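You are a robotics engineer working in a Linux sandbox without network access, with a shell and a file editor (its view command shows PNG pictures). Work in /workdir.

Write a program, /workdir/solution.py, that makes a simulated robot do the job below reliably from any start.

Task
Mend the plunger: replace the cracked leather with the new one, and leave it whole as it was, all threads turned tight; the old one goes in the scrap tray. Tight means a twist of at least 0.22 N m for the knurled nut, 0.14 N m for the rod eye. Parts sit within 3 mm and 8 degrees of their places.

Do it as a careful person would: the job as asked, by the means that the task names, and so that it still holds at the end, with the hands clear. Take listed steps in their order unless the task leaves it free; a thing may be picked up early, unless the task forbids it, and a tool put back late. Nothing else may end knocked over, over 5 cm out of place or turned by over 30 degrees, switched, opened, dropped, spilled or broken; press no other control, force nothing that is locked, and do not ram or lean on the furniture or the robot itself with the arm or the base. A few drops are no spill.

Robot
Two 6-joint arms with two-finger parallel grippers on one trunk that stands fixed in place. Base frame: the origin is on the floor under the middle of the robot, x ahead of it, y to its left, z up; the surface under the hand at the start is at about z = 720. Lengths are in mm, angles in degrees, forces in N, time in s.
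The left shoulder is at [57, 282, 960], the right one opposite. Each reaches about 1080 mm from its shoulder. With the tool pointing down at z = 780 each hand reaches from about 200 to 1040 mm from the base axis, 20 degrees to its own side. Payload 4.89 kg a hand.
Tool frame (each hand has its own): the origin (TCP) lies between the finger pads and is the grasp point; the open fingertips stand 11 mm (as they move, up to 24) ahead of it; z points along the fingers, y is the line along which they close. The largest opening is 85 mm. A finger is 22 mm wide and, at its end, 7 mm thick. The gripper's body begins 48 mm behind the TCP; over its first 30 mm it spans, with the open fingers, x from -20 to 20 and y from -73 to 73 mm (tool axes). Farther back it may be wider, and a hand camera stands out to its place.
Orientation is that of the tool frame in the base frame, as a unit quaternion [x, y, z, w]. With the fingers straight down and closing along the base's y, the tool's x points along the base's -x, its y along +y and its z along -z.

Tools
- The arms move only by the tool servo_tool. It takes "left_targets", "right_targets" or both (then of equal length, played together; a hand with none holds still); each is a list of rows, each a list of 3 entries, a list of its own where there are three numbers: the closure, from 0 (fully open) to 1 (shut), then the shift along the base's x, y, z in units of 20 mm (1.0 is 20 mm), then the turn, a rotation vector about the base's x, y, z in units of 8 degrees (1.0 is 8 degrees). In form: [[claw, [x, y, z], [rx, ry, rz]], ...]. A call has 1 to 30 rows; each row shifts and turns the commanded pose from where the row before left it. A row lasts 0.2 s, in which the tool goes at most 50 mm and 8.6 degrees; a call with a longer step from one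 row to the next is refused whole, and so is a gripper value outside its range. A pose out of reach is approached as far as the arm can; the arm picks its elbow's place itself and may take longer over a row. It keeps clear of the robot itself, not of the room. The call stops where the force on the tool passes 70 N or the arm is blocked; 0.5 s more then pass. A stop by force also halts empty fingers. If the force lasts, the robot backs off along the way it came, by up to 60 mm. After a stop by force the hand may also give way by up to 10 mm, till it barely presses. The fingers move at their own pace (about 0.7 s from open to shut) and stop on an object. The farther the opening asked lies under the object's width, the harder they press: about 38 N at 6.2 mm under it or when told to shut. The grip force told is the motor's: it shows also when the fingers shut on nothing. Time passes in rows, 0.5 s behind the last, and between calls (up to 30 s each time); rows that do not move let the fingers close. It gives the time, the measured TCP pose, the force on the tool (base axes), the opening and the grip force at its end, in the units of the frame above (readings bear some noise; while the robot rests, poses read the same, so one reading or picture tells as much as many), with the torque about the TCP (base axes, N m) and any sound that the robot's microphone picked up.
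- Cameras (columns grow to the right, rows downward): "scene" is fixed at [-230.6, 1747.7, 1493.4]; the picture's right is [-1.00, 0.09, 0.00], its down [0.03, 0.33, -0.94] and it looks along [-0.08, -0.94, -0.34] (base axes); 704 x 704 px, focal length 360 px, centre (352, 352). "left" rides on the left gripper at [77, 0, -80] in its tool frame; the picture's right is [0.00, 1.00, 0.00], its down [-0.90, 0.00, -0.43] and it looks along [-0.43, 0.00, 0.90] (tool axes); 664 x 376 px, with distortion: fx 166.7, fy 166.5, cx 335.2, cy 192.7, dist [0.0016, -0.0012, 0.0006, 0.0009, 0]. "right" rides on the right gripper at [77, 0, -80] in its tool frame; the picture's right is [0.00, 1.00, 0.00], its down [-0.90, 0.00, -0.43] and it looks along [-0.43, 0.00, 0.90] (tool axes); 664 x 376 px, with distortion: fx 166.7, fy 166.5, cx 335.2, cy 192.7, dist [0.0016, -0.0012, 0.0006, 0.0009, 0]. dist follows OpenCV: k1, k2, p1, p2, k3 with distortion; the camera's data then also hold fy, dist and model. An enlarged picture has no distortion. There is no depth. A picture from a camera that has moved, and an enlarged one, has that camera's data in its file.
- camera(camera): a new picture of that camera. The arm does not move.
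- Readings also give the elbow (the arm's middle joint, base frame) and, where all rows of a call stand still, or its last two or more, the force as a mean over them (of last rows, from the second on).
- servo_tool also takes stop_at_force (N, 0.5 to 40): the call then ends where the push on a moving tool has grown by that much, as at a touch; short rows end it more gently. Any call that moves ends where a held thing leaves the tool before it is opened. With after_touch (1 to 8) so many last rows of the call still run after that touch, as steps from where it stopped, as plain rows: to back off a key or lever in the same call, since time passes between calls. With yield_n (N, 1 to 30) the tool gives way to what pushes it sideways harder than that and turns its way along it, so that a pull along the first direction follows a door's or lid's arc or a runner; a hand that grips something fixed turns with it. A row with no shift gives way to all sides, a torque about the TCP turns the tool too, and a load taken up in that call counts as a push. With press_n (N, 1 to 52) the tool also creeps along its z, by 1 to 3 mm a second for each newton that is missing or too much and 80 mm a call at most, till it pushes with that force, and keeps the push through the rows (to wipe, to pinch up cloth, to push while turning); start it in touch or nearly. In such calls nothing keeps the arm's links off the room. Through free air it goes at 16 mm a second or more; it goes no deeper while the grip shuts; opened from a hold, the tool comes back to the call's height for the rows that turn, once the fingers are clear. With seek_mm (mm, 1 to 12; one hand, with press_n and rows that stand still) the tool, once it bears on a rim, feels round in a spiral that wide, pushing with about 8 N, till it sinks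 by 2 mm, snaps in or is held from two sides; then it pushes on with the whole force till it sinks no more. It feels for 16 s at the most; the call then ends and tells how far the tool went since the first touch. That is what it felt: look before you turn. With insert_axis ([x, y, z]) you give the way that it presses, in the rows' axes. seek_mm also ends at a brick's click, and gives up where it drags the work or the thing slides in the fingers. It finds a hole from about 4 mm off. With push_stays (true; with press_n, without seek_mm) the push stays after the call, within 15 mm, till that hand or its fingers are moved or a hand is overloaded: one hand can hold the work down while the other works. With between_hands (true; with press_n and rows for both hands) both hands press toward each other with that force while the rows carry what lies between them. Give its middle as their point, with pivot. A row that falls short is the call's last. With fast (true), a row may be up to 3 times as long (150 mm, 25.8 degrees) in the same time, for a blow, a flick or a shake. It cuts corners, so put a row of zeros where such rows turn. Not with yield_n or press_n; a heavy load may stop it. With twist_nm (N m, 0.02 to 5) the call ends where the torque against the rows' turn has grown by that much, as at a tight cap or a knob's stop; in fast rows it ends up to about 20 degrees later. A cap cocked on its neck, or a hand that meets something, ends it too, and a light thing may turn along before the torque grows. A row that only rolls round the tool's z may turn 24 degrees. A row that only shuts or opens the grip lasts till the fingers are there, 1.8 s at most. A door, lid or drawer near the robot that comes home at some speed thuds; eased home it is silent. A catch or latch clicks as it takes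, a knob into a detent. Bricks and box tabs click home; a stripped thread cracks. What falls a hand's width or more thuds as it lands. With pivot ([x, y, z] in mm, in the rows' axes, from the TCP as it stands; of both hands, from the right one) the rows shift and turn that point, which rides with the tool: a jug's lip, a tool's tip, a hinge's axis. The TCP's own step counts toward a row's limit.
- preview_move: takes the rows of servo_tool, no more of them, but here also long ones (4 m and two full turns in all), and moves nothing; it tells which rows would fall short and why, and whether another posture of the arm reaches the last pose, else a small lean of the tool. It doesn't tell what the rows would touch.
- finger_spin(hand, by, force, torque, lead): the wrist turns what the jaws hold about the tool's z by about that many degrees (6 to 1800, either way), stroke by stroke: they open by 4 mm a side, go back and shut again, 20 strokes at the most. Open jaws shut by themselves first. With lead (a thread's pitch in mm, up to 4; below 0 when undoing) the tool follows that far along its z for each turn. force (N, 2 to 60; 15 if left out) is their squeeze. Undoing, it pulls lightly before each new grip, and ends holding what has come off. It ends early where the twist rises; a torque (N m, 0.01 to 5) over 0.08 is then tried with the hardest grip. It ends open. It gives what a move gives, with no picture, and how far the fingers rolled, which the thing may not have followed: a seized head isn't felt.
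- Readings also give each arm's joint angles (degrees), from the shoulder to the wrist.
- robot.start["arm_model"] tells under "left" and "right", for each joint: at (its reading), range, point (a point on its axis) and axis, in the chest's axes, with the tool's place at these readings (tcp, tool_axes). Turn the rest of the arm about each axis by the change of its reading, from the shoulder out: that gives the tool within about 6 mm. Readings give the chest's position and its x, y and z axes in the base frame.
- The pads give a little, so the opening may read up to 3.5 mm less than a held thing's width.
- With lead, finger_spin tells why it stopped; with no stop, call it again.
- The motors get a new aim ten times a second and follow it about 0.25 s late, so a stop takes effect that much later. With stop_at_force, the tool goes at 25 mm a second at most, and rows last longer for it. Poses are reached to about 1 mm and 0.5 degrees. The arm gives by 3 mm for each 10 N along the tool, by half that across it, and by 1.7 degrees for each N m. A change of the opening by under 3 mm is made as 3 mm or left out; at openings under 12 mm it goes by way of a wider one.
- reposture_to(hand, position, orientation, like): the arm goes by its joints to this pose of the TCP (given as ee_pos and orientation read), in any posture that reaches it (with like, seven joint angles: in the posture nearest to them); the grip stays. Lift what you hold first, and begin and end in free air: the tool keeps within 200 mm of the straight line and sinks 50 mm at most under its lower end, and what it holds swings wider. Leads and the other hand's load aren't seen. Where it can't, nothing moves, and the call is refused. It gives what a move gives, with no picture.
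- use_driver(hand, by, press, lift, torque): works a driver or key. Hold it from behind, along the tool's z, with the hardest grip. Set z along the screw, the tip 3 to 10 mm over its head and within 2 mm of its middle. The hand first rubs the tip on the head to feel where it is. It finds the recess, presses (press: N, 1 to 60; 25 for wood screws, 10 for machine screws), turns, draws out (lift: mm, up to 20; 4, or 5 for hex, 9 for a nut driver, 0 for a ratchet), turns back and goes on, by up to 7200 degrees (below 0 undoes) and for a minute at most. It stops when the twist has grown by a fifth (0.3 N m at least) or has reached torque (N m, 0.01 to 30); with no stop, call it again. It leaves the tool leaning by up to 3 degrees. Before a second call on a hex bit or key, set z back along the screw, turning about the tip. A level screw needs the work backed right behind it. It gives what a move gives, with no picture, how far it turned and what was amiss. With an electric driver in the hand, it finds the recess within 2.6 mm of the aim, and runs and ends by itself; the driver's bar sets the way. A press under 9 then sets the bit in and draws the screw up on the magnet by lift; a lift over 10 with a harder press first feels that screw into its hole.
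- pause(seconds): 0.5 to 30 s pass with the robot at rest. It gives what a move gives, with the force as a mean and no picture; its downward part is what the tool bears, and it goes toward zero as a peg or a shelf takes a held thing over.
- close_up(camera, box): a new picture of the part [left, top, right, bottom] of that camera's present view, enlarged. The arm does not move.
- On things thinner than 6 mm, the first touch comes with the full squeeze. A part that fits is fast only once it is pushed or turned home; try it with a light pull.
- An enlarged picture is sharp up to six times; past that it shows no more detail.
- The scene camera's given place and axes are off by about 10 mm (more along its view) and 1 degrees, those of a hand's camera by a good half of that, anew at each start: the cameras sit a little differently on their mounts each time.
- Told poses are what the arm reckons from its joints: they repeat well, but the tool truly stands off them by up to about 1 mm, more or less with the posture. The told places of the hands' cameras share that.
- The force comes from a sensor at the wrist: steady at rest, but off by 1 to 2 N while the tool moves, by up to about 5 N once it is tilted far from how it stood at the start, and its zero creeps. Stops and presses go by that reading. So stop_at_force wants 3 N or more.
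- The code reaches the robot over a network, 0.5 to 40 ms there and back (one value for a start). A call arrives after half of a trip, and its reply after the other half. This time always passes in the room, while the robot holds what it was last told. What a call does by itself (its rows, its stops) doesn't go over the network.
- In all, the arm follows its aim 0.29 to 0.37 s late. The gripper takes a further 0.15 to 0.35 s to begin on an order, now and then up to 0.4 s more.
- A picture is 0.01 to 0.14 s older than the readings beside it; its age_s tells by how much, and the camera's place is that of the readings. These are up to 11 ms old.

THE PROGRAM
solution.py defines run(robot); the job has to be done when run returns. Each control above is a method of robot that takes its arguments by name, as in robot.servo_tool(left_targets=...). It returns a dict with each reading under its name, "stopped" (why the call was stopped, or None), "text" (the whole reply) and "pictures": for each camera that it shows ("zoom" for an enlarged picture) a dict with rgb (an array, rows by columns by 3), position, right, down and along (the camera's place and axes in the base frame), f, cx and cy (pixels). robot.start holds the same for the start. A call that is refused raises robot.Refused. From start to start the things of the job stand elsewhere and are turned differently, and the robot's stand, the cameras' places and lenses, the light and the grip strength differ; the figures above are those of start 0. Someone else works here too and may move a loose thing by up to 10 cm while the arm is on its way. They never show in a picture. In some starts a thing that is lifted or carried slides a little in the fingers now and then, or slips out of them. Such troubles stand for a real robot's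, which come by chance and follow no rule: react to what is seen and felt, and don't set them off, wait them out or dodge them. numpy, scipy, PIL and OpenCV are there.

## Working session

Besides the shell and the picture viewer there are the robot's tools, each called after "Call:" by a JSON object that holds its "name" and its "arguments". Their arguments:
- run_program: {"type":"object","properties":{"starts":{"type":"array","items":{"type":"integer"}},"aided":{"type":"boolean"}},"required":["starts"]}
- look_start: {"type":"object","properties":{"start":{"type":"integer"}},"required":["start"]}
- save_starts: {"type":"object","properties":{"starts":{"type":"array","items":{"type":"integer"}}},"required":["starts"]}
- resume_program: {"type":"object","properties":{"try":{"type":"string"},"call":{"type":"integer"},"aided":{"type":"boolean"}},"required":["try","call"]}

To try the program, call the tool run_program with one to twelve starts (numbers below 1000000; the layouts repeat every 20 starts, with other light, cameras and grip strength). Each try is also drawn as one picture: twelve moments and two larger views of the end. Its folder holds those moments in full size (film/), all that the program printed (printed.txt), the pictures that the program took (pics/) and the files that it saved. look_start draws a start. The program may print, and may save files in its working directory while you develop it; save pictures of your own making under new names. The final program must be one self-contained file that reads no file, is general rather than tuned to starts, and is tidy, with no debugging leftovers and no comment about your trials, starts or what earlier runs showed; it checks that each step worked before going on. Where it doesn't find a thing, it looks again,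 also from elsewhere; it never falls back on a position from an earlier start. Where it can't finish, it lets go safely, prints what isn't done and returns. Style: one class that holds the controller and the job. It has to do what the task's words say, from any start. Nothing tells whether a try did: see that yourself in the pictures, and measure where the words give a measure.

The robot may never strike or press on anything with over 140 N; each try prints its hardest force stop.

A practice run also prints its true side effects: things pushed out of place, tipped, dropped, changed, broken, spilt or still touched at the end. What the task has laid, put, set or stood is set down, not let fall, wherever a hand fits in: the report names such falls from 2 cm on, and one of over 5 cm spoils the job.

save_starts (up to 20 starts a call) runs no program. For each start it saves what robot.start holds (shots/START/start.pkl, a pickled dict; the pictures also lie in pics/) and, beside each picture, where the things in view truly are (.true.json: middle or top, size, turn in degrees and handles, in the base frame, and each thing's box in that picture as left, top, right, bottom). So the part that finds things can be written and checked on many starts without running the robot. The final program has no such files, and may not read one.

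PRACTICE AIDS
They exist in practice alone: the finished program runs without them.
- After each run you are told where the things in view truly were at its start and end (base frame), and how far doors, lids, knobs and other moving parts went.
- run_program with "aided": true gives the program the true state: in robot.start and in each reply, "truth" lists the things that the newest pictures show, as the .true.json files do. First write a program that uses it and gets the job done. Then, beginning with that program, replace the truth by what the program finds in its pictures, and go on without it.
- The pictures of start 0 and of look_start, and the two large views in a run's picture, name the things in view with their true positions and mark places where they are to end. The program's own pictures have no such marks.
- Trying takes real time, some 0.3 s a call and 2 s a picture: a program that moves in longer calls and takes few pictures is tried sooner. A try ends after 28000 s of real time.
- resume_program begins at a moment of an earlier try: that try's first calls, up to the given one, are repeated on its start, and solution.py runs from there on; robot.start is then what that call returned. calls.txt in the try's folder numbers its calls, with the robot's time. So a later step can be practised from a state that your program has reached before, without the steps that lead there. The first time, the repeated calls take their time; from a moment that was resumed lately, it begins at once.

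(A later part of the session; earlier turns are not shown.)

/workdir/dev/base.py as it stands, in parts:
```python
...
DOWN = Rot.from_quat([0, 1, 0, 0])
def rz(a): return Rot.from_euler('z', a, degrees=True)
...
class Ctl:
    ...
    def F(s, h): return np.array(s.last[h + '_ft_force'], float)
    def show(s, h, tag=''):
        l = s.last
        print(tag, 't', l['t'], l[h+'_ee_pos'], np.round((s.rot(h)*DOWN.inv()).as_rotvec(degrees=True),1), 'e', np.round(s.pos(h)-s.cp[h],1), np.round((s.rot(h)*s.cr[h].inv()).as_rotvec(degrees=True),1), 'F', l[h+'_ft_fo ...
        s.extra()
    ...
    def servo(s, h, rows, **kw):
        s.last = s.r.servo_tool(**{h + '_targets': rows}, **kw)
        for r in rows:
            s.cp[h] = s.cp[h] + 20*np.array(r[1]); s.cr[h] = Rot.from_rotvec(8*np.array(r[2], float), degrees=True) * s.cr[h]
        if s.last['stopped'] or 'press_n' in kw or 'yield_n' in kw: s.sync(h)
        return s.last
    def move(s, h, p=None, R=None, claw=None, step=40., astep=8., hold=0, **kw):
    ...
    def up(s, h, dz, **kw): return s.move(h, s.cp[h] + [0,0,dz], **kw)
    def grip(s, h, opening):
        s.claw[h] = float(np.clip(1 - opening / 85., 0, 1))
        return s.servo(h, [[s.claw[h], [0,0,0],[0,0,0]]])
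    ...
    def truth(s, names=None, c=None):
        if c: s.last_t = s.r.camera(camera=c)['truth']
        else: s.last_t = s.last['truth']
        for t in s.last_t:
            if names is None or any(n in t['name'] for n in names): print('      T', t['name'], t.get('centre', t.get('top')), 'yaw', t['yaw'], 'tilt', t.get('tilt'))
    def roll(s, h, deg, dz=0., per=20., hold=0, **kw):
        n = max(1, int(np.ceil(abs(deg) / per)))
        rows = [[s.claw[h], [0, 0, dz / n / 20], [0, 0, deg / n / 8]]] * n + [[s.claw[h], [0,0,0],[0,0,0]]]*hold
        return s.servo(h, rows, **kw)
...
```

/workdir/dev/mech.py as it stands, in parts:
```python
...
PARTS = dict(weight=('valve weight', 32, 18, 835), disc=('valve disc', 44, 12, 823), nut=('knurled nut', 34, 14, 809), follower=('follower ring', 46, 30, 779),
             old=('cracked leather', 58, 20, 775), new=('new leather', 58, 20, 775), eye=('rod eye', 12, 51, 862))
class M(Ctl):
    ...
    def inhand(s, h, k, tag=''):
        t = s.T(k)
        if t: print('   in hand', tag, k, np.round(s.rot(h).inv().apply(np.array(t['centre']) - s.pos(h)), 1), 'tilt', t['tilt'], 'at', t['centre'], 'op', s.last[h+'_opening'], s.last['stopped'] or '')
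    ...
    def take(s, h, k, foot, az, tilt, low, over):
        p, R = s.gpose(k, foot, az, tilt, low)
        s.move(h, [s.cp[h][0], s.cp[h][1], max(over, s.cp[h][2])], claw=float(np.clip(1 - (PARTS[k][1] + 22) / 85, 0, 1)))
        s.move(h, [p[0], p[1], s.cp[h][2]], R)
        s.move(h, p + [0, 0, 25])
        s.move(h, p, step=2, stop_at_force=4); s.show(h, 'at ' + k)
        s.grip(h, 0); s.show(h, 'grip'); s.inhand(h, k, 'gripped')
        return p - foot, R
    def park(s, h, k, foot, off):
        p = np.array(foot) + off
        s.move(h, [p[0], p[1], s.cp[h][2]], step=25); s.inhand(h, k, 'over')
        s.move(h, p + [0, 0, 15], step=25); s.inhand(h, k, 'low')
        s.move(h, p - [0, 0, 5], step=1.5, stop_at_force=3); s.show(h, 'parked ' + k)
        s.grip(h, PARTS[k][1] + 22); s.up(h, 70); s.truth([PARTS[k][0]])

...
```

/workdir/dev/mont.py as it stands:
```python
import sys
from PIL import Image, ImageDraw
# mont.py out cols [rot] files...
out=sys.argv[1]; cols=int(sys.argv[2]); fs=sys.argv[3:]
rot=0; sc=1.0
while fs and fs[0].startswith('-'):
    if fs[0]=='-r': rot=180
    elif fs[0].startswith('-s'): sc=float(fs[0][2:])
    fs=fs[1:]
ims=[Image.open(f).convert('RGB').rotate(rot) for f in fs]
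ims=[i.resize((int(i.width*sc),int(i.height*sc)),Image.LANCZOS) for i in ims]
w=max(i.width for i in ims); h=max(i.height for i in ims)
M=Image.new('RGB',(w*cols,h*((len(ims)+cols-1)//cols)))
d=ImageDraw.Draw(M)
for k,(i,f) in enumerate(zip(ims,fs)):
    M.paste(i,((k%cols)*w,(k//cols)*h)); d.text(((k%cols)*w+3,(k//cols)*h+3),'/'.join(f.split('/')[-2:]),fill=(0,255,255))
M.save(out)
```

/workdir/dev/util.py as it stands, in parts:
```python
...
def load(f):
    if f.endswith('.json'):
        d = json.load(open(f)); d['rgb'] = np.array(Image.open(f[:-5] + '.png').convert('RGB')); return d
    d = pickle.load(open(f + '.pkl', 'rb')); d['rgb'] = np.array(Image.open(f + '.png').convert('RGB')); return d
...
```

```bash
cd /workdir && cat dev/vis.py dev/shapes.py dev/util.py
```

```text
from types import SimpleNamespace

import cv2
import numpy as np
from scipy.spatial.transform import Rotation

UP = np.array([0.0, 0.0, 1.0])


def turn(axis, degrees):
    """Rotation matrix about a unit axis."""
    return Rotation.from_rotvec(np.multiply(axis, degrees), degrees=True).as_matrix()


def unit(v):
    return v / (np.linalg.norm(v, axis=-1, keepdims=True) + 1e-9)


# ---------------------------------------------------------------- shapes

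def lathe(outline, axes=np.eye(3), origin=(0, 0, 0)):
    """A turned piece, from its closed outline of (radius, height), listed anticlockwise."""
    outline = np.array(outline, float)
    low = outline[:, 1].min() - 1
    cells = np.round((outline - [0, low]) * 4).astype(np.int32)
    section = cv2.fillPoly(np.zeros(cells.max(0)[::-1] + 5, np.uint8), [cells], 1)
    section = cv2.erode(section, np.ones((3, 3), np.uint8)) > 0
    points, tangents = [], []
    for r, z in outline[outline[:, 0] > 1]:
        a = np.linspace(0, 2 * np.pi, int(16 + 1.6 * r), endpoint=False) + z
        points.append(np.c_[r * np.cos(a), r * np.sin(a), np.full_like(a, z)])
        tangents.append(np.c_[-np.sin(a), np.cos(a), np.zeros_like(a)])
    flanks = np.array([[*(p + t * (q - p)), (q[0] - p[0]) / (q[1] - p[1])]
                       for p, q in zip(outline, outline[1:]) if q[1] - p[1] > 3
                       for t in np.linspace(0, 1, int((q[1] - p[1]) / 2) + 2)[1:-1]])

    def edges(eye):
        eye = (eye - origin) @ axes
        r, z, slope = flanks.T
        reach = (r + slope * (eye[2] - z)) / max(np.hypot(*eye[:2]), 1e-6)
        r, z, slope, reach = (np.tile(v[np.abs(reach) < 1], 2) for v in (r, z, slope, reach))
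        a = np.arctan2(eye[1], eye[0]) + np.arccos(reach) * np.repeat([1, -1], len(r) // 2)
        sides = np.c_[r * np.cos(a), r * np.sin(a), z]
        along = unit(np.c_[slope * np.cos(a), slope * np.sin(a), np.ones_like(a)])
        return (np.vstack(points + [sides]) @ axes.T + origin,
                np.vstack(tangents + [along]) @ axes.T)

    def inside(p):
        p = (p - origin) @ axes
        column = np.minimum(np.hypot(p[..., 0], p[..., 1]) * 4 + 0.5, section.shape[1] - 1)
        row = np.clip((p[..., 2] - low) * 4 + 0.5, 0, section.shape[0] - 1)
        return section[row.astype(int), column.astype(int)]

    return SimpleNamespace(edges=edges, inside=inside)


def tube(outer, inner, low, high, bevel=1.0, **frame):
    return lathe([(inner, low), (outer - bevel, low), (outer, low + bevel),
                  (outer, high - bevel), (outer - bevel, high), (inner, high)], **frame)


def block(length, width, height, bevel=0.0):
    """A plate that stands on z = 0, with its length along x."""
    half = np.array([length / 2, width / 2])
    points, tangents = [], []
    for k in (0, 1):
        run = np.arange(-half[k] + 8, half[k] - 7, 4.0)
        for inset, z in {(0, 0), (0, height - bevel), (bevel, height)}:
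            for side in (-1, 1):
                line = np.full((len(run), 3), float(z))
                line[:, k], line[:, 1 - k] = run, side * (half[1 - k] - inset)
                points.append(line)
                tangents.append(np.tile(np.eye(3)[k], (len(run), 1)))
    points, tangents = np.vstack(points), np.vstack(tangents)

    def inside(p):
        spare = (half - np.abs(p[..., :2])).min(-1)
        return (spare > 0.3) & (p[..., 2] < height - 0.3) & (spare + height - p[..., 2] > bevel + 0.4)

    return SimpleNamespace(edges=lambda eye: (points, tangents), inside=inside)


def body(pieces, place, axes=np.eye(3)):
    return SimpleNamespace(pieces=pieces, place=np.array(place, float), axes=np.array(axes))


def inside(thing, points):
    local = (points - thing.place) @ thing.axes
    return np.any([piece.inside(local) for piece in thing.pieces], axis=0)


def edges(thing, eye):
    """Points on a body's rims and outlines as seen from eye, and the edges' directions."""
    found = [piece.edges((eye - thing.place) @ thing.axes) for piece in thing.pieces]
    points, tangents = (np.vstack(v) @ thing.axes.T for v in zip(*found))
    return points + thing.place, tangents


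# ---------------------------------------------------------------- pictures

def make_view(picture, mount=np.zeros(6), screens=()):
    rgb = picture["rgb"].astype(np.float32)
    axes = np.column_stack([picture["right"], picture["down"], picture["along"]])
    return SimpleNamespace(
        rgb=rgb, log=cv2.GaussianBlur(np.log(rgb + 12), (0, 0), 0.8), mount=mount, screens=list(screens),
        told_axes=Rotation.from_matrix(axes).as_matrix(), told_eye=np.array(picture["position"], float),
        lens=np.array([[picture["f"], 0, picture["cx"]],
                       [0, picture.get("fy", picture["f"]), picture["cy"]], [0, 0, 1.0]]))


def camera_pose(view):
    return (view.told_eye + view.told_axes @ view.mount[:3],
            view.told_axes @ Rotation.from_rotvec(view.mount[3:]).as_matrix())


def project(view, points):
    eye, axes = camera_pose(view)
    seen = (points - eye) @ axes @ view.lens.T
    return seen[..., :2] / np.maximum(seen[..., 2:], 1e-3)


def sample(image, pixels):
    pixels = pixels.astype(np.float32)
    return cv2.remap(image, pixels[..., 0], pixels[..., 1], cv2.INTER_LINEAR, borderMode=cv2.BORDER_REPLICATE)


def in_sight(view, points, things):
    eye, _ = camera_pose(view)
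    rays = points[:, None] + unit(eye - points)[:, None] * np.geomspace(0.8, 130, 36)[:, None]
    near = np.linalg.norm(rays - points[:, None], axis=-1) < np.linalg.norm(eye - points, axis=-1)[:, None] - 15
    pixels = project(view, points)
    free = np.all((pixels > 3) & (pixels < np.array(view.rgb.shape[1::-1]) - 4), axis=1)
    for thing in list(things) + view.screens:
        free &= ~(inside(thing, rays) & near).any(1)
    return free


def visible_edges(view, thing, others=()):
    points, tangents = edges(thing, camera_pose(view)[0])
    free = in_sight(view, points, [thing, *others])
    points, tangents = points[free], tangents[free]
    pixels = project(view, points)
    normals = unit(project(view, points + 0.1 * tangents) - pixels)[:, ::-1] * [1, -1]
    return points, pixels, normals


def pixels_per_mm(view, place):
    eye, axes = camera_pose(view)
    return view.lens[0, 0] / max((place - eye) @ axes[:, 2], 20)


def edge_field(view, shrink):
    """Per pixel of the shrunk picture: the edge's doubled direction, of length 0 (none) to 1."""
    small = cv2.resize(view.log, None, fx=shrink, fy=shrink, interpolation=cv2.INTER_AREA)
    small = cv2.GaussianBlur(small, (0, 0), 0.7)
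    gx, gy = (cv2.Sobel(small, cv2.CV_32F, *d, scale=1 / 8) for d in ((1, 0), (0, 1)))
    strength = (gx * gx + gy * gy).sum(2) + 0.07 ** 2
    return np.dstack([(gx * gx - gy * gy).sum(2), 2 * (gx * gy).sum(2)]) / strength[..., None]


def best_shift(view, thing, pixels, normals, reach):
    """The shift in pixels, of up to reach mm, at which the outline lies best on edges."""
    scale = pixels_per_mm(view, thing.place)
    shrink = min(1.0, 1.0 / scale)
    span = np.arange(-np.ceil(reach * scale * shrink), np.ceil(reach * scale * shrink) + 1)
    shifts = np.stack(np.meshgrid(span, span), -1).reshape(-1, 2)
    field = sample(edge_field(view, shrink), (pixels + 0.5) * shrink - 0.5 + shifts[:, None])
    doubled = np.c_[normals[:, 0] ** 2 - normals[:, 1] ** 2, 2 * normals[:, 0] * normals[:, 1]]
    return shifts[np.argmax((field * doubled).sum((1, 2)))] / shrink


def nearest_edges(view, pixels, normals, reach):
    """For each point, how far along its normal the likeliest edge lies, and how clear it is."""
    steps = np.linspace(-1.5 * reach - 2, 1.5 * reach + 2, 41)
    pitch = steps[1] - steps[0]
    line = pixels[:, None] + normals[:, None] * steps[:, None]
    aside = normals[:, None, ::-1] * [1.5, -1.5]
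    profile = sum(sample(view.log, line + k * aside) for k in (-1, 0, 1)) / 3
    rise = np.linalg.norm(profile[:, 2:] - profile[:, :-2], axis=2) / (2 * pitch)
    left, mid, right = rise[:, :-2], rise[:, 1:-1], rise[:, 2:]
    offset = steps[2:-2] + pitch * 0.5 * (left - right) / np.minimum(left - 2 * mid + right, -1e-9)
    clear = np.where((mid > left) & (mid >= right), mid ** 2 / (mid ** 2 + 0.04 ** 2), 0)
    best = np.argmax(np.sqrt(clear * mid) * np.exp(-0.5 * (steps[2:-2] / reach) ** 2), axis=1)
    rows = np.arange(len(best))
    clear = clear[rows, best]
    return np.where(clear > 0, offset[rows, best], 0), clear


def fit(views, thing, freedom, reach, others=(), mount_freedom=np.zeros(6)):
    """Move a body till its edges lie on those of the pictures; give the share that do.

    freedom: columns of (shift, turn) that the body may make, each as long as is likely.
    mount_freedom: the same for the camera on its mount, which is then corrected in place.
    """
    basis = np.zeros((12, freedom.shape[1] + 6))
    basis[:6, :-6], basis[6:, -6:] = freedom, np.diag(mount_freedom)
    moved = np.zeros(basis.shape[1])
    for step, radius in enumerate((2.0, 2.0, 1.5, 1.0, 0.7, 0.5, 0.4, 0.4)):
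        rows, misses, weights, hits = [], [], [], []
        for view in views:
            points, pixels, normals = visible_edges(view, thing, others)
            if len(points) < 12:
                continue
            scale = pixels_per_mm(view, thing.place)
            shift = best_shift(view, thing, pixels, normals, reach) if step == 0 and reach else np.zeros(2)
            offset, clear = nearest_edges(view, pixels + shift, normals, max(radius * scale, 1.2))
            eye, axes = camera_pose(view)
            seen = (points - eye) @ axes
            slope = np.c_[normals, -(normals * seen[:, :2]).sum(1) / seen[:, 2]] * view.lens[0, 0] / seen[:, 2:]
            pull = slope @ axes.T
            rows.append(np.c_[pull, np.cross(points - thing.place, pull), -slope, np.cross(slope, seen)] / scale)
            misses.append((offset + normals @ shift) / scale)
            weights.append(clear)
            hits.append(clear * np.exp(-0.5 * (offset / max(0.4 * scale, 1.0)) ** 2))
        if not rows:
            return 0.0
        rows, misses, clear = np.vstack(rows) @ basis, np.concatenate(misses), np.concatenate(weights)
        weights = clear
        for _ in range(5):
            change = np.linalg.solve(rows.T @ (rows * weights[:, None]) + np.eye(len(moved)),
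                                     rows.T @ (misses * weights) - moved)
            weights = clear / (1 + ((misses - rows @ change) / (0.5 * radius)) ** 2)
        moved += change
        change = basis @ change
        thing.place = thing.place + change[:3]
        thing.axes = Rotation.from_rotvec(change[3:6]).as_matrix() @ thing.axes
        views[0].mount += change[6:]
    return float(np.concatenate(hits).mean())
from vis import *
RING = dict(axes=turn([0, 1, 0], 90), origin=np.array([0, 0, 34.0]))
def cup(z=0): return lathe([(7, z), (26, z), (28.4, z+4), (29, z+20), (26, z+20), (25, z+4), (7, z+4)])
def eye(z=0): return [tube(13, 5, z, z+20), tube(17, 7.5, -6, 6, axes=RING['axes'], origin=RING['origin'] + [0, 0, z])]
STAND = [block(110, 130, 24, 3), lathe([(0, 24), (17, 24), (15, 46), (0, 46)]), lathe([(0, 49), (21.5, 49), (21.5, 55), (6, 55), (6, 89), (6, 101), (5, 102), (5, 151.5), (2.5, 154), (0, 154)])]
def fol(z=0): return tube(23, 7, z, z+30)
def nut(z=0): return lathe([(7,z),(16,z),(17.7,z+1),(17.7,z+13),(16,z+14),(7,z+14)])
def disc(z=0): return tube(22, 6, z, z+12)
def weight(z=0): return tube(16, 6, z, z+18)
WHOLE = STAND + [cup(55), fol(59), nut(89), disc(103), weight(115)] + eye(142)
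import pickle, numpy as np, cv2, json
from PIL import Image
from vis import *
def load(f):
    if f.endswith('.json'):
        d = json.load(open(f)); d['rgb'] = np.array(Image.open(f[:-5] + '.png').convert('RGB')); return d
    d = pickle.load(open(f + '.pkl', 'rb')); d['rgb'] = np.array(Image.open(f + '.png').convert('RGB')); return d
def overlay(view, things, k=1.0, col=(0, 255, 255), others=()):
    im = cv2.resize(view.rgb.astype(np.uint8), None, fx=k, fy=k, interpolation=cv2.INTER_CUBIC)
    for t in things:
        _, px, _ = visible_edges(view, t, [o for o in things if o is not t] + list(others))
        for u in px: cv2.circle(im, tuple(np.round(((u + .5) * k - .5) * 8).astype(int)), 6, col, -1, cv2.LINE_AA, 3)
    return im
def sheet(ims, cols, out='pics/m.png'):
    h = max(i.shape[0] for i in ims); w = max(i.shape[1] for i in ims)
    M = np.zeros((h * ((len(ims) + cols - 1) // cols), w * cols, 3), np.uint8)
    for k, i in enumerate(ims): M[(k // cols) * h:(k // cols) * h + i.shape[0], (k % cols) * w:(k % cols) * w + i.shape[1]] = i
    Image.fromarray(M).save(out)
```

```bash
cd /workdir && cat dev/t3.py dev/t4.py && cat solution.py | tail -40 && ls runs/007_start1 runs/008_start2 && python3 - <<'E'
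import pickle
d=pickle.load(open('shots/0/start.pkl','rb'))
print(d.keys())
print(d['arm_model'])
print(d['text'])
E
```

```text
from util import *; from shapes import *; import time
def crop(v, things, X, half, n=500):
    u = project(v, np.array(X, float)); k = n / (2*half*pixels_per_mm(v, np.array(X,float)))
    im = overlay(v, things, k); im = cv2.copyMakeBorder(im, n, n, n, n, 0)
    x, y = np.round(u*k + n).astype(int)
    return im[y-n//2:y+n//2, x-n//2:x+n//2]
m = np.array([2.3,-4.4,-3.6,*np.radians([-.66,-.31,.73])])
out=[]
F = np.diag([2,2,2,.01,.01,0])
def one(f, pieces, X, half, m, F=F, reach=6):
    v = make_view(load(f), m); b = body(pieces, X); sc = fit([v], b, F, reach); print(f, round(sc,2), np.round(b.place - X, 2), np.round(b.axes[:,2],3)); return v, b
v,b = one('runs/005_start0/d5', STAND+[cup(55), fol(59), nut(89)], [650,-20,720], 0, m); out.append(crop(v,[b],[650,-20,820],28))
v,b = one('runs/005_start0/d4', [disc()], [649.3,-20,898], 0, m); out.append(crop(v,[b],b.place+[0,0,6],28))
v,b = one('runs/005_start0/d1', STAND+[disc(103),weight(115)], [650,-20,720], 0, m); out.append(crop(v,[b],[650,-20,856],25))
v,b = one('runs/002_start0/a_nl_zoom', [cup()], [678,-242,730], 0, m); out.append(crop(v,[b],b.place+[0,0,10],36))
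m1 = np.zeros(6)
V = [make_view(load('runs/007_start1/'+f), m1) for f in ('f1','f6')]
b = body(STAND, [700,-70,720])
for reach in (15,3): sc = fit(V, b, np.diag([.05,.05,.05,0,0,.01]), reach, mount_freedom=[6,6,6,.012,.012,.012])
print(sc, m1)
out.append(crop(V[1],[b],[700,-70,815],68))
v,b = one('runs/007_start1/f2', [fol()], [699.5,-70.5,889], 0, m1); out.append(crop(v,[b],b.place+[0,0,30],28))
sheet(out,3)
from util import *
np.set_printoptions(precision=2, suppress=True, linewidth=200)
def tone(rgb):
    l = np.log(rgb + 12.); return np.stack([l.mean(-1), l[...,0]-l[...,1], l[...,1]-l[...,2]], -1)
res = {}
for s in range(20):
    d = pickle.load(open(f'shots/{s}/start.pkl','rb'))
    for c in ('left','right'):
        T = {t['name']: t for t in json.load(open(f'shots/{s}/pics/000_{c}.true.json'))['things']}
        v = make_view(d['pictures'][c]); I = tone(v.rgb)
        g = np.stack(np.meshgrid(np.arange(350,620,8.), np.arange(-200,200,8.), [720.]), -1).reshape(-1,1,3)
        W = sample(I, project(v, g)).reshape(-1,3); w = np.median(W, 0)
        res.setdefault('wood', []).append(w); res.setdefault('woodsd', []).append(np.percentile(np.abs(W-w),95,axis=0))
        def at(name, X, r):
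            g = np.array(X,float) + np.stack(np.meshgrid(np.linspace(-r,r,7), np.linspace(-r,r,7), [0.]), -1).reshape(-1,1,3)
            u = project(v, g)
            if u[...,1].max() < 215 and 0 < u[...,0].min() and u[...,0].max() < 664: res.setdefault(name, []).append(np.median(sample(I, u).reshape(-1,3), 0) - w)
        if 'new leather' in T: at('new', T['new leather']['centre'], 16)
        if 'scrap tin' in T: at('tray', T['scrap tin']['top'], 35)
        if 'cracked leather' in T: at('stand', np.array(T['cracked leather']['centre']) + [-38,0,-41], 8)
for k, a in res.items():
    a = np.array(a); print(k, len(a), 'mean', a.mean(0), 'sd', a.std(0), 'min', a.min(0), 'max', a.max(0))
def patch(f, name, box, wb):
    I = tone(load(f)['rgb'].astype(np.float32)); P = I[box[1]:box[3], box[0]:box[2]].reshape(-1,3); w = np.median(I[wb[1]:wb[3], wb[0]:wb[2]].reshape(-1,3),0)
    print(name, np.median(P,0)-w, 'p10', np.percentile(P,10,axis=0)-w, 'p90', np.percentile(P,90,axis=0)-w)
W=(10,100,150,250)
patch('runs/005_start0/d4','disc',(260,220,400,320),W); patch('runs/005_start0/d2','weight',(285,170,380,270),W)
patch('runs/005_start0/d5','nut',(280,120,390,250),W); patch('runs/006_start0/e3','nut',(305,95,355,135),W)
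patch('runs/007_start1/f2','fol',(250,100,400,250),(500,0,600,80)); patch('runs/007_start1/f6','fol',(430,310,560,370),(200,0,400,80)); patch('runs/007_start1/f5','old',(200,100,450,300),(0,0,100,150))
patch('runs/008_start2/right_c0','eye',(305,220,390,275),W); patch('runs/008_start2/right_c0','base',(240,65,450,110),W); patch('runs/008_start2/right_c3','paper',(120,280,200,360),(500,100,600,300))
patch('runs/002_start0/a_nl_zoom','new',(270,130,400,250),(0,0,100,150)); patch('runs/002_start0/a_nl_zoom','board',(210,40,400,100),(0,0,100,150))
            if names is None or any(n in t['name'] for n in names): print('      T', t['name'], t.get('centre', t.get('top')), 'yaw', t['yaw'], 'tilt', t.get('tilt'))
    def roll(s, h, deg, dz=0., per=20., hold=0, **kw):
        n = max(1, int(np.ceil(abs(deg) / per)))
        rows = [[s.claw[h], [0, 0, dz / n / 20], [0, 0, deg / n / 8]]] * n + [[s.claw[h], [0,0,0],[0,0,0]]]*hold
        return s.servo(h, rows, **kw)
    def call(s, name, h, **kw):
        s.last = getattr(s.r, name)(hand=h, **kw); s.sync(h)
        s.claw[h] = 1. if s.last[h+'_finger_force'] > 5 else float(np.clip(1 - s.last[h+'_opening']/85.,0,1))
        return s.last
import time
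def run(robot):
    c = Ctl(robot); t0 = time.time(); print('real', time.strftime('%H:%M:%S'))
    T = {t['name']: t for t in robot.start['truth']}
    S = np.array(T['cracked leather']['centre']); S[2] = 720
    L = np.array(T['new leather']['centre']); 
    rest = {'left': [430, max(S[1] + 290, 300), 1150], 'right': [430, S[1] - 290, 1150]}
    for h, o, sg in (('right', 'left', 1), ('left', 'right', -1)):
        c.move(o, rest[o], DOWN, step=48); c.show(o, 'rest')
        c.move(h, S + [0, 0, 330], DOWN, step=48, hold=1); c.show(h, 'top')
        c.cam(h, h + '_w0')
        c.zoom_at(h, S + [0, 0, 80], 90, h + '_c0')
        views = [(110, 0, 245), (110, 30, 235), (0, -28, 235), (-100, 0, 245), (-100, 30, 235)]
        if h == 'left': views = views[:3]
        for i, (az, tilt, z) in enumerate(views):
            R = rz(az * sg) * ry(tilt) * DOWN
            p = S + [0, 0, 90] - R.apply([0, 0, z - 90])
            if i in (0, 2, 3):
                cur = (c.cr[h] * DOWN.inv()).as_euler('ZYX', degrees=True)[0]
                c.roll(h, az * sg - cur, per=8.5 if i == 2 else 23)
            c.move(h, p, R, hold=1); c.show(h, 'view')
            c.zoom_at(h, S + [0, 0, 80], 85, h + '_c%d' % (i + 1))
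            if i in (0, 3): c.cam(h, h + '_w%d' % (i + 1))
        c.move(h, S + [0, 0, 300], DOWN); c.show(h)
        if (L[1] < S[1]) == (h == 'right'):
            c.move(h, [L[0], L[1], 1050], DOWN, hold=1); c.show(h)
            c.zoom_at(h, L, 150, h + '_l0')
            c.move(h, [L[0], L[1], 850], ry(12) * DOWN, hold=1); c.show(h)
            c.zoom_at(h, L, 60, h + '_l1')
            c.move(h, [L[0], L[1], 1050], DOWN); c.show(h)
    print('real', time.strftime('%H:%M:%S'), time.time() - t0)
runs/007_start1:
calls.txt
f0.pkl
f0.png
f1.pkl
f1.png
f2.pkl
f2.png
f3.pkl
f3.png
f4.pkl
f4.png
f5.pkl
f5.png
f6.pkl
f6.png
film
film.png
pics
printed.txt
solution.py

runs/008_start2:
calls.txt
film
film.png
pics
printed.txt
right_c0.pkl
right_c0.png
right_c1.pkl
right_c1.png
right_c2.pkl
right_c2.png
right_c3.pkl
right_c3.png
right_w0.pkl
right_w0.png
right_w1.pkl
right_w1.png
solution.py
dict_keys(['stopped', 'text', 't', 'left_ee_pos', 'left_orientation', 'left_ft_force', 'left_moment', 'left_opening', 'left_finger_force', 'left_joint angles', 'left_elbow', 'right_ee_pos', 'right_orientation', 'right_ft_force', 'right_moment', 'right_opening', 'right_finger_force', 'right_joint angles', 'right_elbow', 'chest position', 'chest axes', 'pictures', 'arm_model'])
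{'left': {'at': [1.13, 5.89, 0.01, 81.97, 87.81, 89.95, 1.14], 'range': [[-170.0, 170.0], [-95.0, 112.0], [0.0, 0.0], [2.0, 164.0], [-66.0, 273.0], [-170.0, 170.0], [-175.0, 175.0]], 'point': [[60.0, 420.0, 0.0], [57.3, 282.0, 0.0], [57.3, 282.0, 0.0], [103.5, 412.1, 422.8], [495.1, 404.4, 437.4], [492.6, 277.4, 437.4], [592.5, 275.4, 337.3]], 'axis': [[0.0, 0.0, -1.0], [0.0198, 0.9998, 0.0], [0.0, 0.0, 0.0], [0.0198, 0.9998, 0.0], [-0.0198, -0.9998, 0.0], [0.9998, -0.0198, -0.001], [0.001, 0.0009, 1.0]], 'slides': [False, False, False, False, False, False, False], 'tcp': [592.3, 275.2, 195.2], 'tool_axes': [[-1.0, -0.0002, 0.001], [-0.0002, 1.0, -0.0009], [-0.001, -0.0009, -1.0]]}, 'right': {'at': [12.61, 3.18, 0.0, 81.18, 84.31, 89.91, 12.58], 'range': [[-170.0, 170.0], [-95.0, 112.0], [0.0, 0.0], [2.0, 164.0], [-66.0, 273.0], [-170.0, 170.0], [-175.0, 175.0]], 'point': [[60.0, -420.0, 0.0], [29.9, -285.3, 0.0], [29.9, -285.3, 0.0], [81.5, -408.0, 424.3], [462.2, -322.9, 462.9], [434.5, -198.9, 462.9], [531.9, -177.0, 362.8]], 'axis': [[0.0, 0.0, 1.0], [-0.2183, 0.9759, 0.0], [0.0, 0.0, 0.0], [-0.2183, 0.9759, 0.0], [0.2183, -0.9759, 0.0], [-0.9759, -0.2183, 0.0009], [-0.0012, 0.0014, -1.0]], 'slides': [False, False, False, False, False, False, False], 'tcp': [531.8, -176.8, 220.8], 'tool_axes': [[-1.0, -0.0005, 0.0012], [-0.0005, 1.0, 0.0014], [-0.0012, 0.0014, -1.0]]}}
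t: 0.0
left_ee_pos: [592.5, 275.3, 1155.3]
left_orientation: [0.0, 1.0, -0.001, -0.001]
left_ft_force: [-0.4, 0.1, 0.2]
left_moment: [-0.01, -0.06, 0.01]
left_opening: 85.2
left_finger_force: 0.0
left_joint angles: [1.1, 5.9, 0.0, 82.0, 87.8, 89.9, 1.1]
left_elbow: [102.9, 412.1, 1383.1]
right_ee_pos: [531.8, -176.8, 1180.7]
right_orientation: [0.0, 1.0, 0.001, -0.001]
right_ft_force: [0.1, 0.0, 0.2]
right_moment: [0.0, 0.02, 0.01]
right_opening: 85.2
right_finger_force: 0.0
right_joint angles: [12.6, 3.2, 0.0, 81.2, 84.3, 89.9, 12.6]
right_elbow: [80.8, -408.0, 1384.0]
chest position: [-0.1, -0.0, 959.9]
chest axes: [[1.0, 0.0, 0.0], [0.0, 1.0, 0.0], [0.0, 0.0, 1.0]]
```

View /workdir/start0/pics/000_right.png

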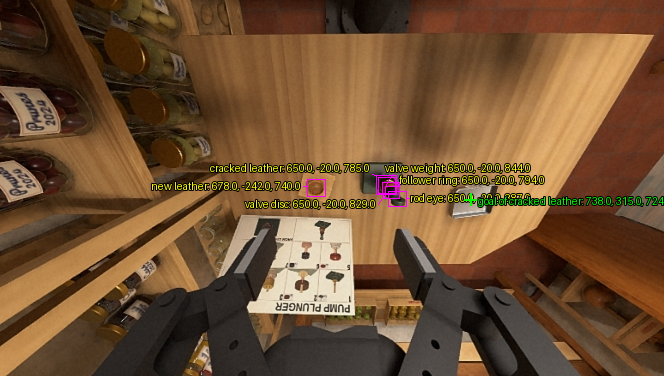

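View /workdir/start0/pics/000_scene.png

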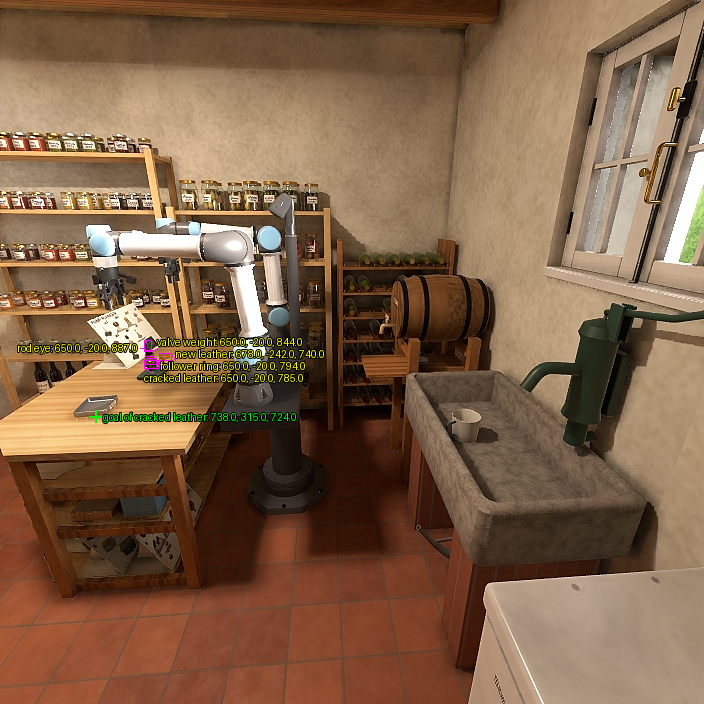

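```bash
cd /workdir && python3 - <<'E'
import pickle, json, numpy as np
for s in range(20):
    d=pickle.load(open(f'shots/{s}/start.pkl','rb'))
    T={}
    for c in ('left','right','scene'):
        for t in json.load(open(f'shots/{s}/pics/000_{c}.true.json'))['things']: T[t['name']]=t
    g=lambda n:[int(v) for v in (T[n].get('centre') or T[n].get('top'))[:2]]+[T[n].get('yaw')] if n in T else None
    print(s,'S',g('cracked leather'),'L',g('new leather'),'T',g('scrap tin'),'leaf',g('pump leaflet'),'brd',g('leather board'),'lh',[int(v) for v in d['left_ee_pos']],'rh',[int(v) for v in d['right_ee_pos']], d['chest position'])
print(T)
E
python3 dev/mont.py pics/m.png 3 -s0.8 runs/008_start3/right_w0.png runs/008_start14/right_w0.png runs/008_start2/right_w0.png runs/008_start7/right_w0.png runs/008_start10/right_w0.png runs/008_start18/right_w0.png
```

```text
0 S [650, -20, -90.0] L [678, -242, -108.0] T [738, 315, -81.0] leaf None brd None lh [592, 275, 1155] rh [531, -176, 1180] [-0.1, -0.0, 959.9]
1 S [700, -70, -90.0] L [756, -300, -105.0] T [795, 274, -111.0] leaf None brd None lh [544, 133, 1148] rh [487, -276, 1141] [-0.2, 0.0, 960.1]
2 S [650, -120, -90.0] L [691, -343, -72.0] T [676, 200, -107.0] leaf [895, -419, -93.0] brd [691, -343, -72.0] lh [540, 146, 1151] rh [622, -438, 1149] [0.3, -0.0, 960.1]
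3 S [750, 70, 90.0] L [712, 278, 85.0] T [658, -307, 70.0] leaf [503, 374, 89.0] brd [712, 278, 85.0] lh [539, 251, 1136] rh [535, -164, 1114] [0.0, 0.1, 960.0]
4 S [700, -20, -90.0] L [733, -229, -96.0] T [791, 328, -86.0] leaf None brd None lh [531, 176, 1103] rh [534, -167, 1179] [0.1, 0.0, 960.0]
5 S [700, -120, -90.0] L [755, -313, -74.0] T [771, 197, -81.0] leaf None brd None lh [457, 125, 1198] rh [481, -286, 1163] [-0.1, -0.2, 960.1]
6 S [650, 30, -90.0] L [707, -197, -103.0] T [677, 347, -87.0] leaf None brd [707, -197, -103.0] lh [491, 268, 1112] rh [541, -144, 1096] [0.1, -0.1, 959.9]
7 S [700, -170, -90.0] L [745, -365, -66.0] T [752, 163, -118.0] leaf None brd None lh [549, 111, 1127] rh [481, -380, 1095] [-0.1, 0.1, 960.1]
8 S [700, -70, -90.0] L [727, -262, -65.0] T [730, 280, -101.0] leaf None brd None lh [517, 215, 1119] rh [518, -211, 1149] [0.1, -0.1, 960.1]
9 S [650, -120, -90.0] L [685, -351, -111.0] T [745, 237, -97.0] leaf [894, -419, -87.0] brd [685, -351, -111.0] lh [467, 80, 1153] rh [625, -364, 1132] [-0.1, 0.0, 959.9]
10 S [650, -70, -90.0] L [705, -249, -74.0] T [747, 249, -119.0] leaf None brd [705, -249, -74.0] lh [515, 222, 1124] rh [499, -254, 1106] [0.1, 0.1, 960.1]
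11 S [650, -70, -90.0] L [672, -253, -100.0] T [681, 242, -100.0] leaf None brd [672, -253, -100.0] lh [542, 143, 1111] rh [579, -234, 1093] [0.1, 0.1, 960.1]
12 S [650, -70, -90.0] L [692, -312, -91.0] T [713, 279, -118.0] leaf None brd None lh [523, 199, 1182] rh [522, -204, 1189] [0.1, 0.0, 960.1]
13 S [650, -20, -90.0] L [688, -261, -81.0] T [688, 315, -105.0] leaf None brd [688, -261, -81.0] lh [506, 240, 1179] rh [573, -235, 1151] [-0.1, 0.0, 960.0]
14 S [750, 70, 90.0] L [665, 286, 81.0] T [670, -252, 68.0] leaf [490, 390, 90.0] brd [665, 286, 81.0] lh [517, 215, 1138] rh [514, -223, 1103] [-0.0, -0.1, 959.8]
15 S [700, -20, -90.0] L [756, -266, -70.0] T [758, 285, -119.0] leaf None brd [756, -266, -70.0] lh [528, 186, 1139] rh [602, -238, 1133] [-0.1, 0.1, 960.0]
16 S [650, -70, -90.0] L [679, -265, -118.0] T [718, 269, -113.0] leaf None brd [679, -265, -118.0] lh [526, 191, 1159] rh [522, -298, 1092] [-0.1, -0.0, 960.0]
17 S [650, -20, -90.0] L [675, -266, -66.0] T [731, 309, -102.0] leaf None brd None lh [578, 234, 1155] rh [526, -193, 1167] [-0.1, -0.0, 960.0]
18 S [700, 30, -90.0] L [722, -160, -100.0] T [749, 363, -100.0] leaf None brd None lh [596, 377, 1101] rh [533, -172, 1166] [0.0, -0.1, 959.9]
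19 S [650, -120, -90.0] L [679, -354, -87.0] T [689, 215, -109.0] leaf [906, -440, -92.0] brd [679, -354, -87.0] lh [545, 130, 1143] rh [590, -408, 1121] [-0.1, 0.1, 959.9]
{'new leather': {'name': 'new leather', 'centre': [679.0, -354.0, 740.0], 'size': [58.0, 58.0, 20.0], 'yaw': -87.0, 'tilt': 0, 'foot_top_z': [730.0, 750.0], 'box': [150, 352, 162, 360]}, 'follower ring': {'name': 'follower ring', 'centre': [650.0, -120.0, 794.0], 'size': [46.0, 46.0, 30.0], 'yaw': -90.0, 'tilt': 0, 'foot_top_z': [779.0, 809.0], 'box': [134, 368, 145, 376]}, 'valve disc': {'name': 'valve disc', 'centre': [650.0, -120.0, 829.0], 'size': [44.0, 44.0, 12.0], 'yaw': -90.0, 'tilt': 0, 'foot_top_z': [823.0, 835.0], 'box': [132, 364, 143, 371]}, 'valve weight': {'name': 'valve weight', 'centre': [650.0, -120.0, 844.0], 'size': [32.0, 32.0, 18.0], 'yaw': -90.0, 'tilt': 0, 'foot_top_z': [835.0, 853.0], 'box': [132, 362, 141, 368]}, 'knurled nut': {'name': 'knurled nut', 'centre': [650.0, -120.0, 816.0], 'size': [34.0, 34.0, 14.0], 'yaw': -90.0, 'tilt': 0, 'foot_top_z': [809.0, 823.0]}, 'rod eye': {'name': 'rod eye', 'centre': [650.0, -120.0, 887.0], 'size': [34.0, 26.0, 51.0], 'yaw': -90.0, 'tilt': 0, 'foot_top_z': [862.0, 913.0], 'box': [130, 353, 138, 363]}, 'cracked leather': {'name': 'cracked leather', 'centre': [650.0, -120.0, 785.0], 'size': [58.0, 58.0, 20.0], 'yaw': -90.0, 'tilt': 0, 'foot_top_z': [775.0, 795.0], 'box': [133, 370, 147, 380]}, 'scrap tin': {'name': 'scrap tin', 'top': [689.0, 215.0, 724.0], 'size': [134.0, 114.0], 'yaw': -109.0}, 'leather board': {'name': 'leather board', 'centre': [679.0, -354.0, 725.0], 'size': [110.0, 110.0, 10.0], 'yaw': -87.0, 'tilt': 0, 'foot_top_z': [720.0, 730.0], 'box': [143, 352, 170, 365]}, 'pump leaflet': {'name': 'pump leaflet', 'centre': [906.0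, -440.0, 853.0], 'size': [420.0, 193.0, 265.0], 'yaw': -92.0, 'tilt': 0, 'foot_top_z': [720.0, 985.0], 'box': [71, 315, 155, 374]}, 'scrap tray': {'name': 'scrap tray', 'centre': [689.0, 215.0, 732.0], 'size': [140.0, 120.0, 25.0], 'yaw': -109.0, 'tilt': 0, 'foot_top_z': [720.0, 745.0], 'box': [77, 417, 124, 447]}}
```

View /workdir/pics/m.png

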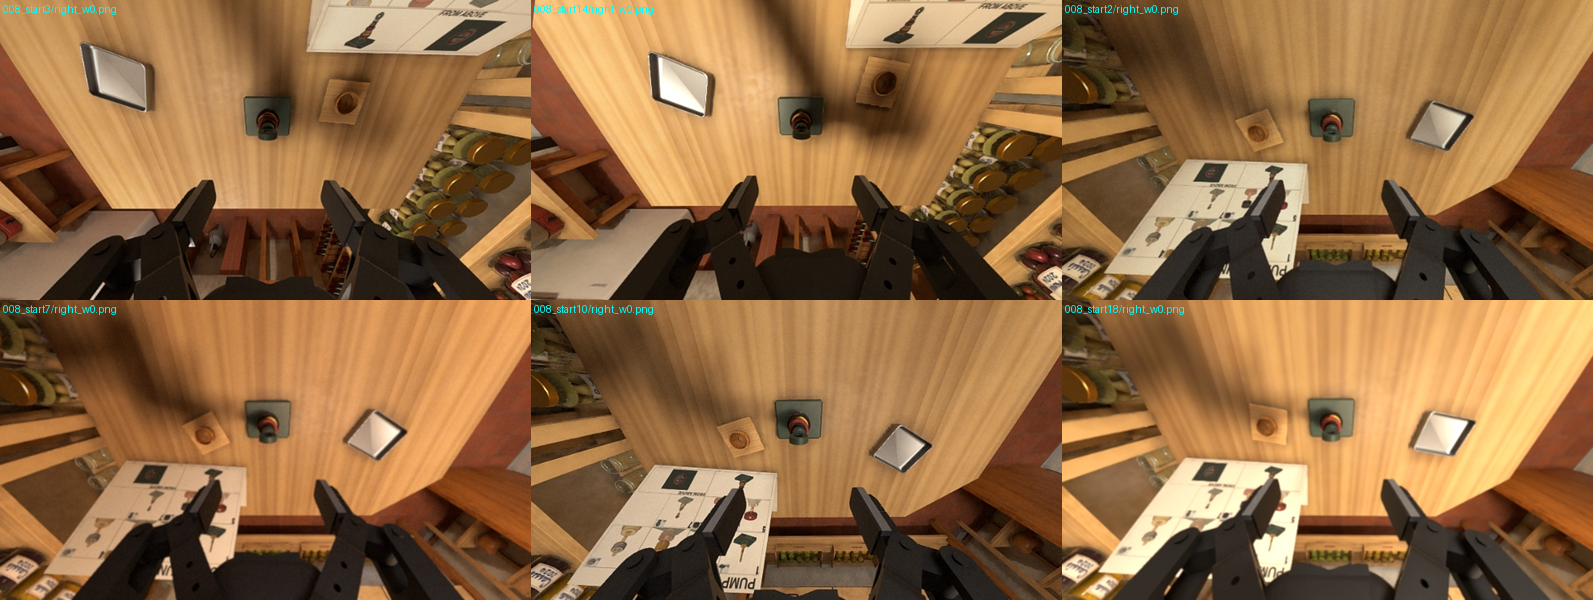

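```bash
cd /workdir && python3 - <<'E'
base=open('dev/base.py').read(); mech=open('dev/mech.py').read().split('def part1')[0]
open('solution.py','w').write(base+mech+'''
import builtins
LOG = open('log.txt', 'w')
def print(*a): builtins.print(*a, file=LOG, flush=True)
def azof(c, h): return c.last[h+'_joint angles'][0] - c.last[h+'_joint angles'][-1]
def to_j6(c, h, j6, **kw):
    d = c.last[h+'_joint angles'][-1] - j6
    return c.roll(h, d, **kw)
def back(c, h, j6):
    try:
        t = c.last['t']; to_j6(c, h, j6, per=36, fast=True, hold=1); c.show(h, 'fastback %.1f' % (c.last['t'] - t))
    except Exception as e:
        print('refused', e); to_j6(c, h, j6, per=23.5)
def undo(c, h, name, width, pitch):
    for i in range(9):
        d = c.last[h+'_joint angles'][-1] + 168
        c.roll(h, d, pitch * d / 360, per=23.5); c.show(h, 'undo')
        if i >= 5:
            c.up(h, 3, hold=3); c.show(h, 'pull %d' % i)
            if c.F(h)[2] > -3: break
            c.up(h, -3)
        c.grip(h, width); back(c, h, 168); c.grip(h, 0)
def screw(c, h, name, width, pitch, S, e, zstart, zend, goal):
    to_j6(c, h, -168, per=23.5)
    c.move(h, [S[0] + e[0], S[1] + e[1], zstart]); c.inhand(h, name)
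    c.move(h, [S[0] + e[0], S[1] + e[1], zend], step=3, stop_at_force=3); c.show(h, 'down'); c.inhand(h, name)
    c.servo(h, [[1, [0,0,0],[0,0,0]]] * 4, press_n=6); c.show(h, 'press'); c.inhand(h, name)
    for i in range(4):
        c.roll(h, -84, per=21, press_n=6, twist_nm=0.1); c.show(h, 'start'); c.truth([PARTS[name][0]])
        z = c.cp[h][2]
        c.up(h, 4.5, hold=3); c.show(h, 'pull'); c.up(h, -4.5)
    c.grip(h, width); c.move(h, [S[0], S[1], c.cp[h][2]])
    for i in range(9):
        back(c, h, -168); c.grip(h, 0); c.show(h, 'grip')
        c.roll(h, -336, -pitch * 336 / 360, per=23.5 if i < 4 else 12, twist_nm=0.09); c.show(h, 'screw'); c.truth([PARTS[name][0]])
        if c.last['stopped']: break
        c.grip(h, width)
    for i in range(25):
        if c.last[h+'_joint angles'][-1] > 160:
            c.grip(h, width); to_j6(c, h, c.last[h+'_joint angles'][-1] - 180); c.grip(h, 0)
        c.roll(h, -3, hold=3); c.show(h, 'tighten'); c.truth([PARTS[name][0]])
        if abs(c.last[h+'_moment'][2]) > goal: break
    c.grip(h, width); c.show(h, 'open'); c.truth([PARTS[name][0]])

def run(robot):
    c = M(robot); h = 'right'
    S = c.T('disc')['centre']
    e = {(650, -20): (0, 0), (700, -70): (1, 0), (650, -120): (0, 2), (700, -20): (-2.2, -2.2)}[(round(S[0]), round(S[1]))]
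    print(S, e)
    c.move('left', [430, max(S[1] + 290, 300), 1150])
    spots = dict(eye=(-110, -190), weight=(-200, -130), disc=(-200, -30))
    spot = {k: np.array([S[0] + v[0], S[1] + v[1], 720.]) for k, v in spots.items()}
    c.move(h, [S[0], S[1], 980], rz(-90) * DOWN, claw=0.5)
    c.move(h, [S[0], S[1], 909]); c.grip(h, 0); c.show(h, 'grip')
    undo(c, h, 'eye', 42, 1.5)
    c.up(h, 30, step=8); c.inhand(h, 'eye')
    screw(c, h, 'eye', 42, 1.5, S, e, 928, 905, 0.26)
    c.grip(h, 0)
    for j in range(6): c.roll(h, 3, hold=2); c.show(h, 'break')
    undo(c, h, 'eye', 42, 1.5)
    c.up(h, 30, step=8); c.inhand(h, 'eye')
    c.park(h, 'eye', spot['eye'], np.array([0, 0, 47.]))
    c.move(h, [c.cp[h][0], c.cp[h][1], 950]); to_j6(c, h, 20)
    for k in ('weight', 'disc'):
        off, R = c.take(h, k, np.array([S[0], S[1], PARTS[k][3]]), 0, 0, 1.5, 930)
        c.move(h, [S[0], S[1], 890 + off[2]], step=8); c.inhand(h, k, 'lifted')
        c.park(h, k, spot[k], off)
    off, R = c.take(h, 'nut', np.array([S[0], S[1], 809]), -120, 0, 1.5, 930)
    undo(c, h, 'nut', 46, 2)
    c.move(h, [S[0], S[1], 890 + off[2]], step=8); c.inhand(h, 'nut', 'lifted')
    screw(c, h, 'nut', 46, 2, S, e, 882 + off[2], 812 + off[2], 0.4)
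    c.up(h, 100)
''')
E
```

```text
(no output)
```

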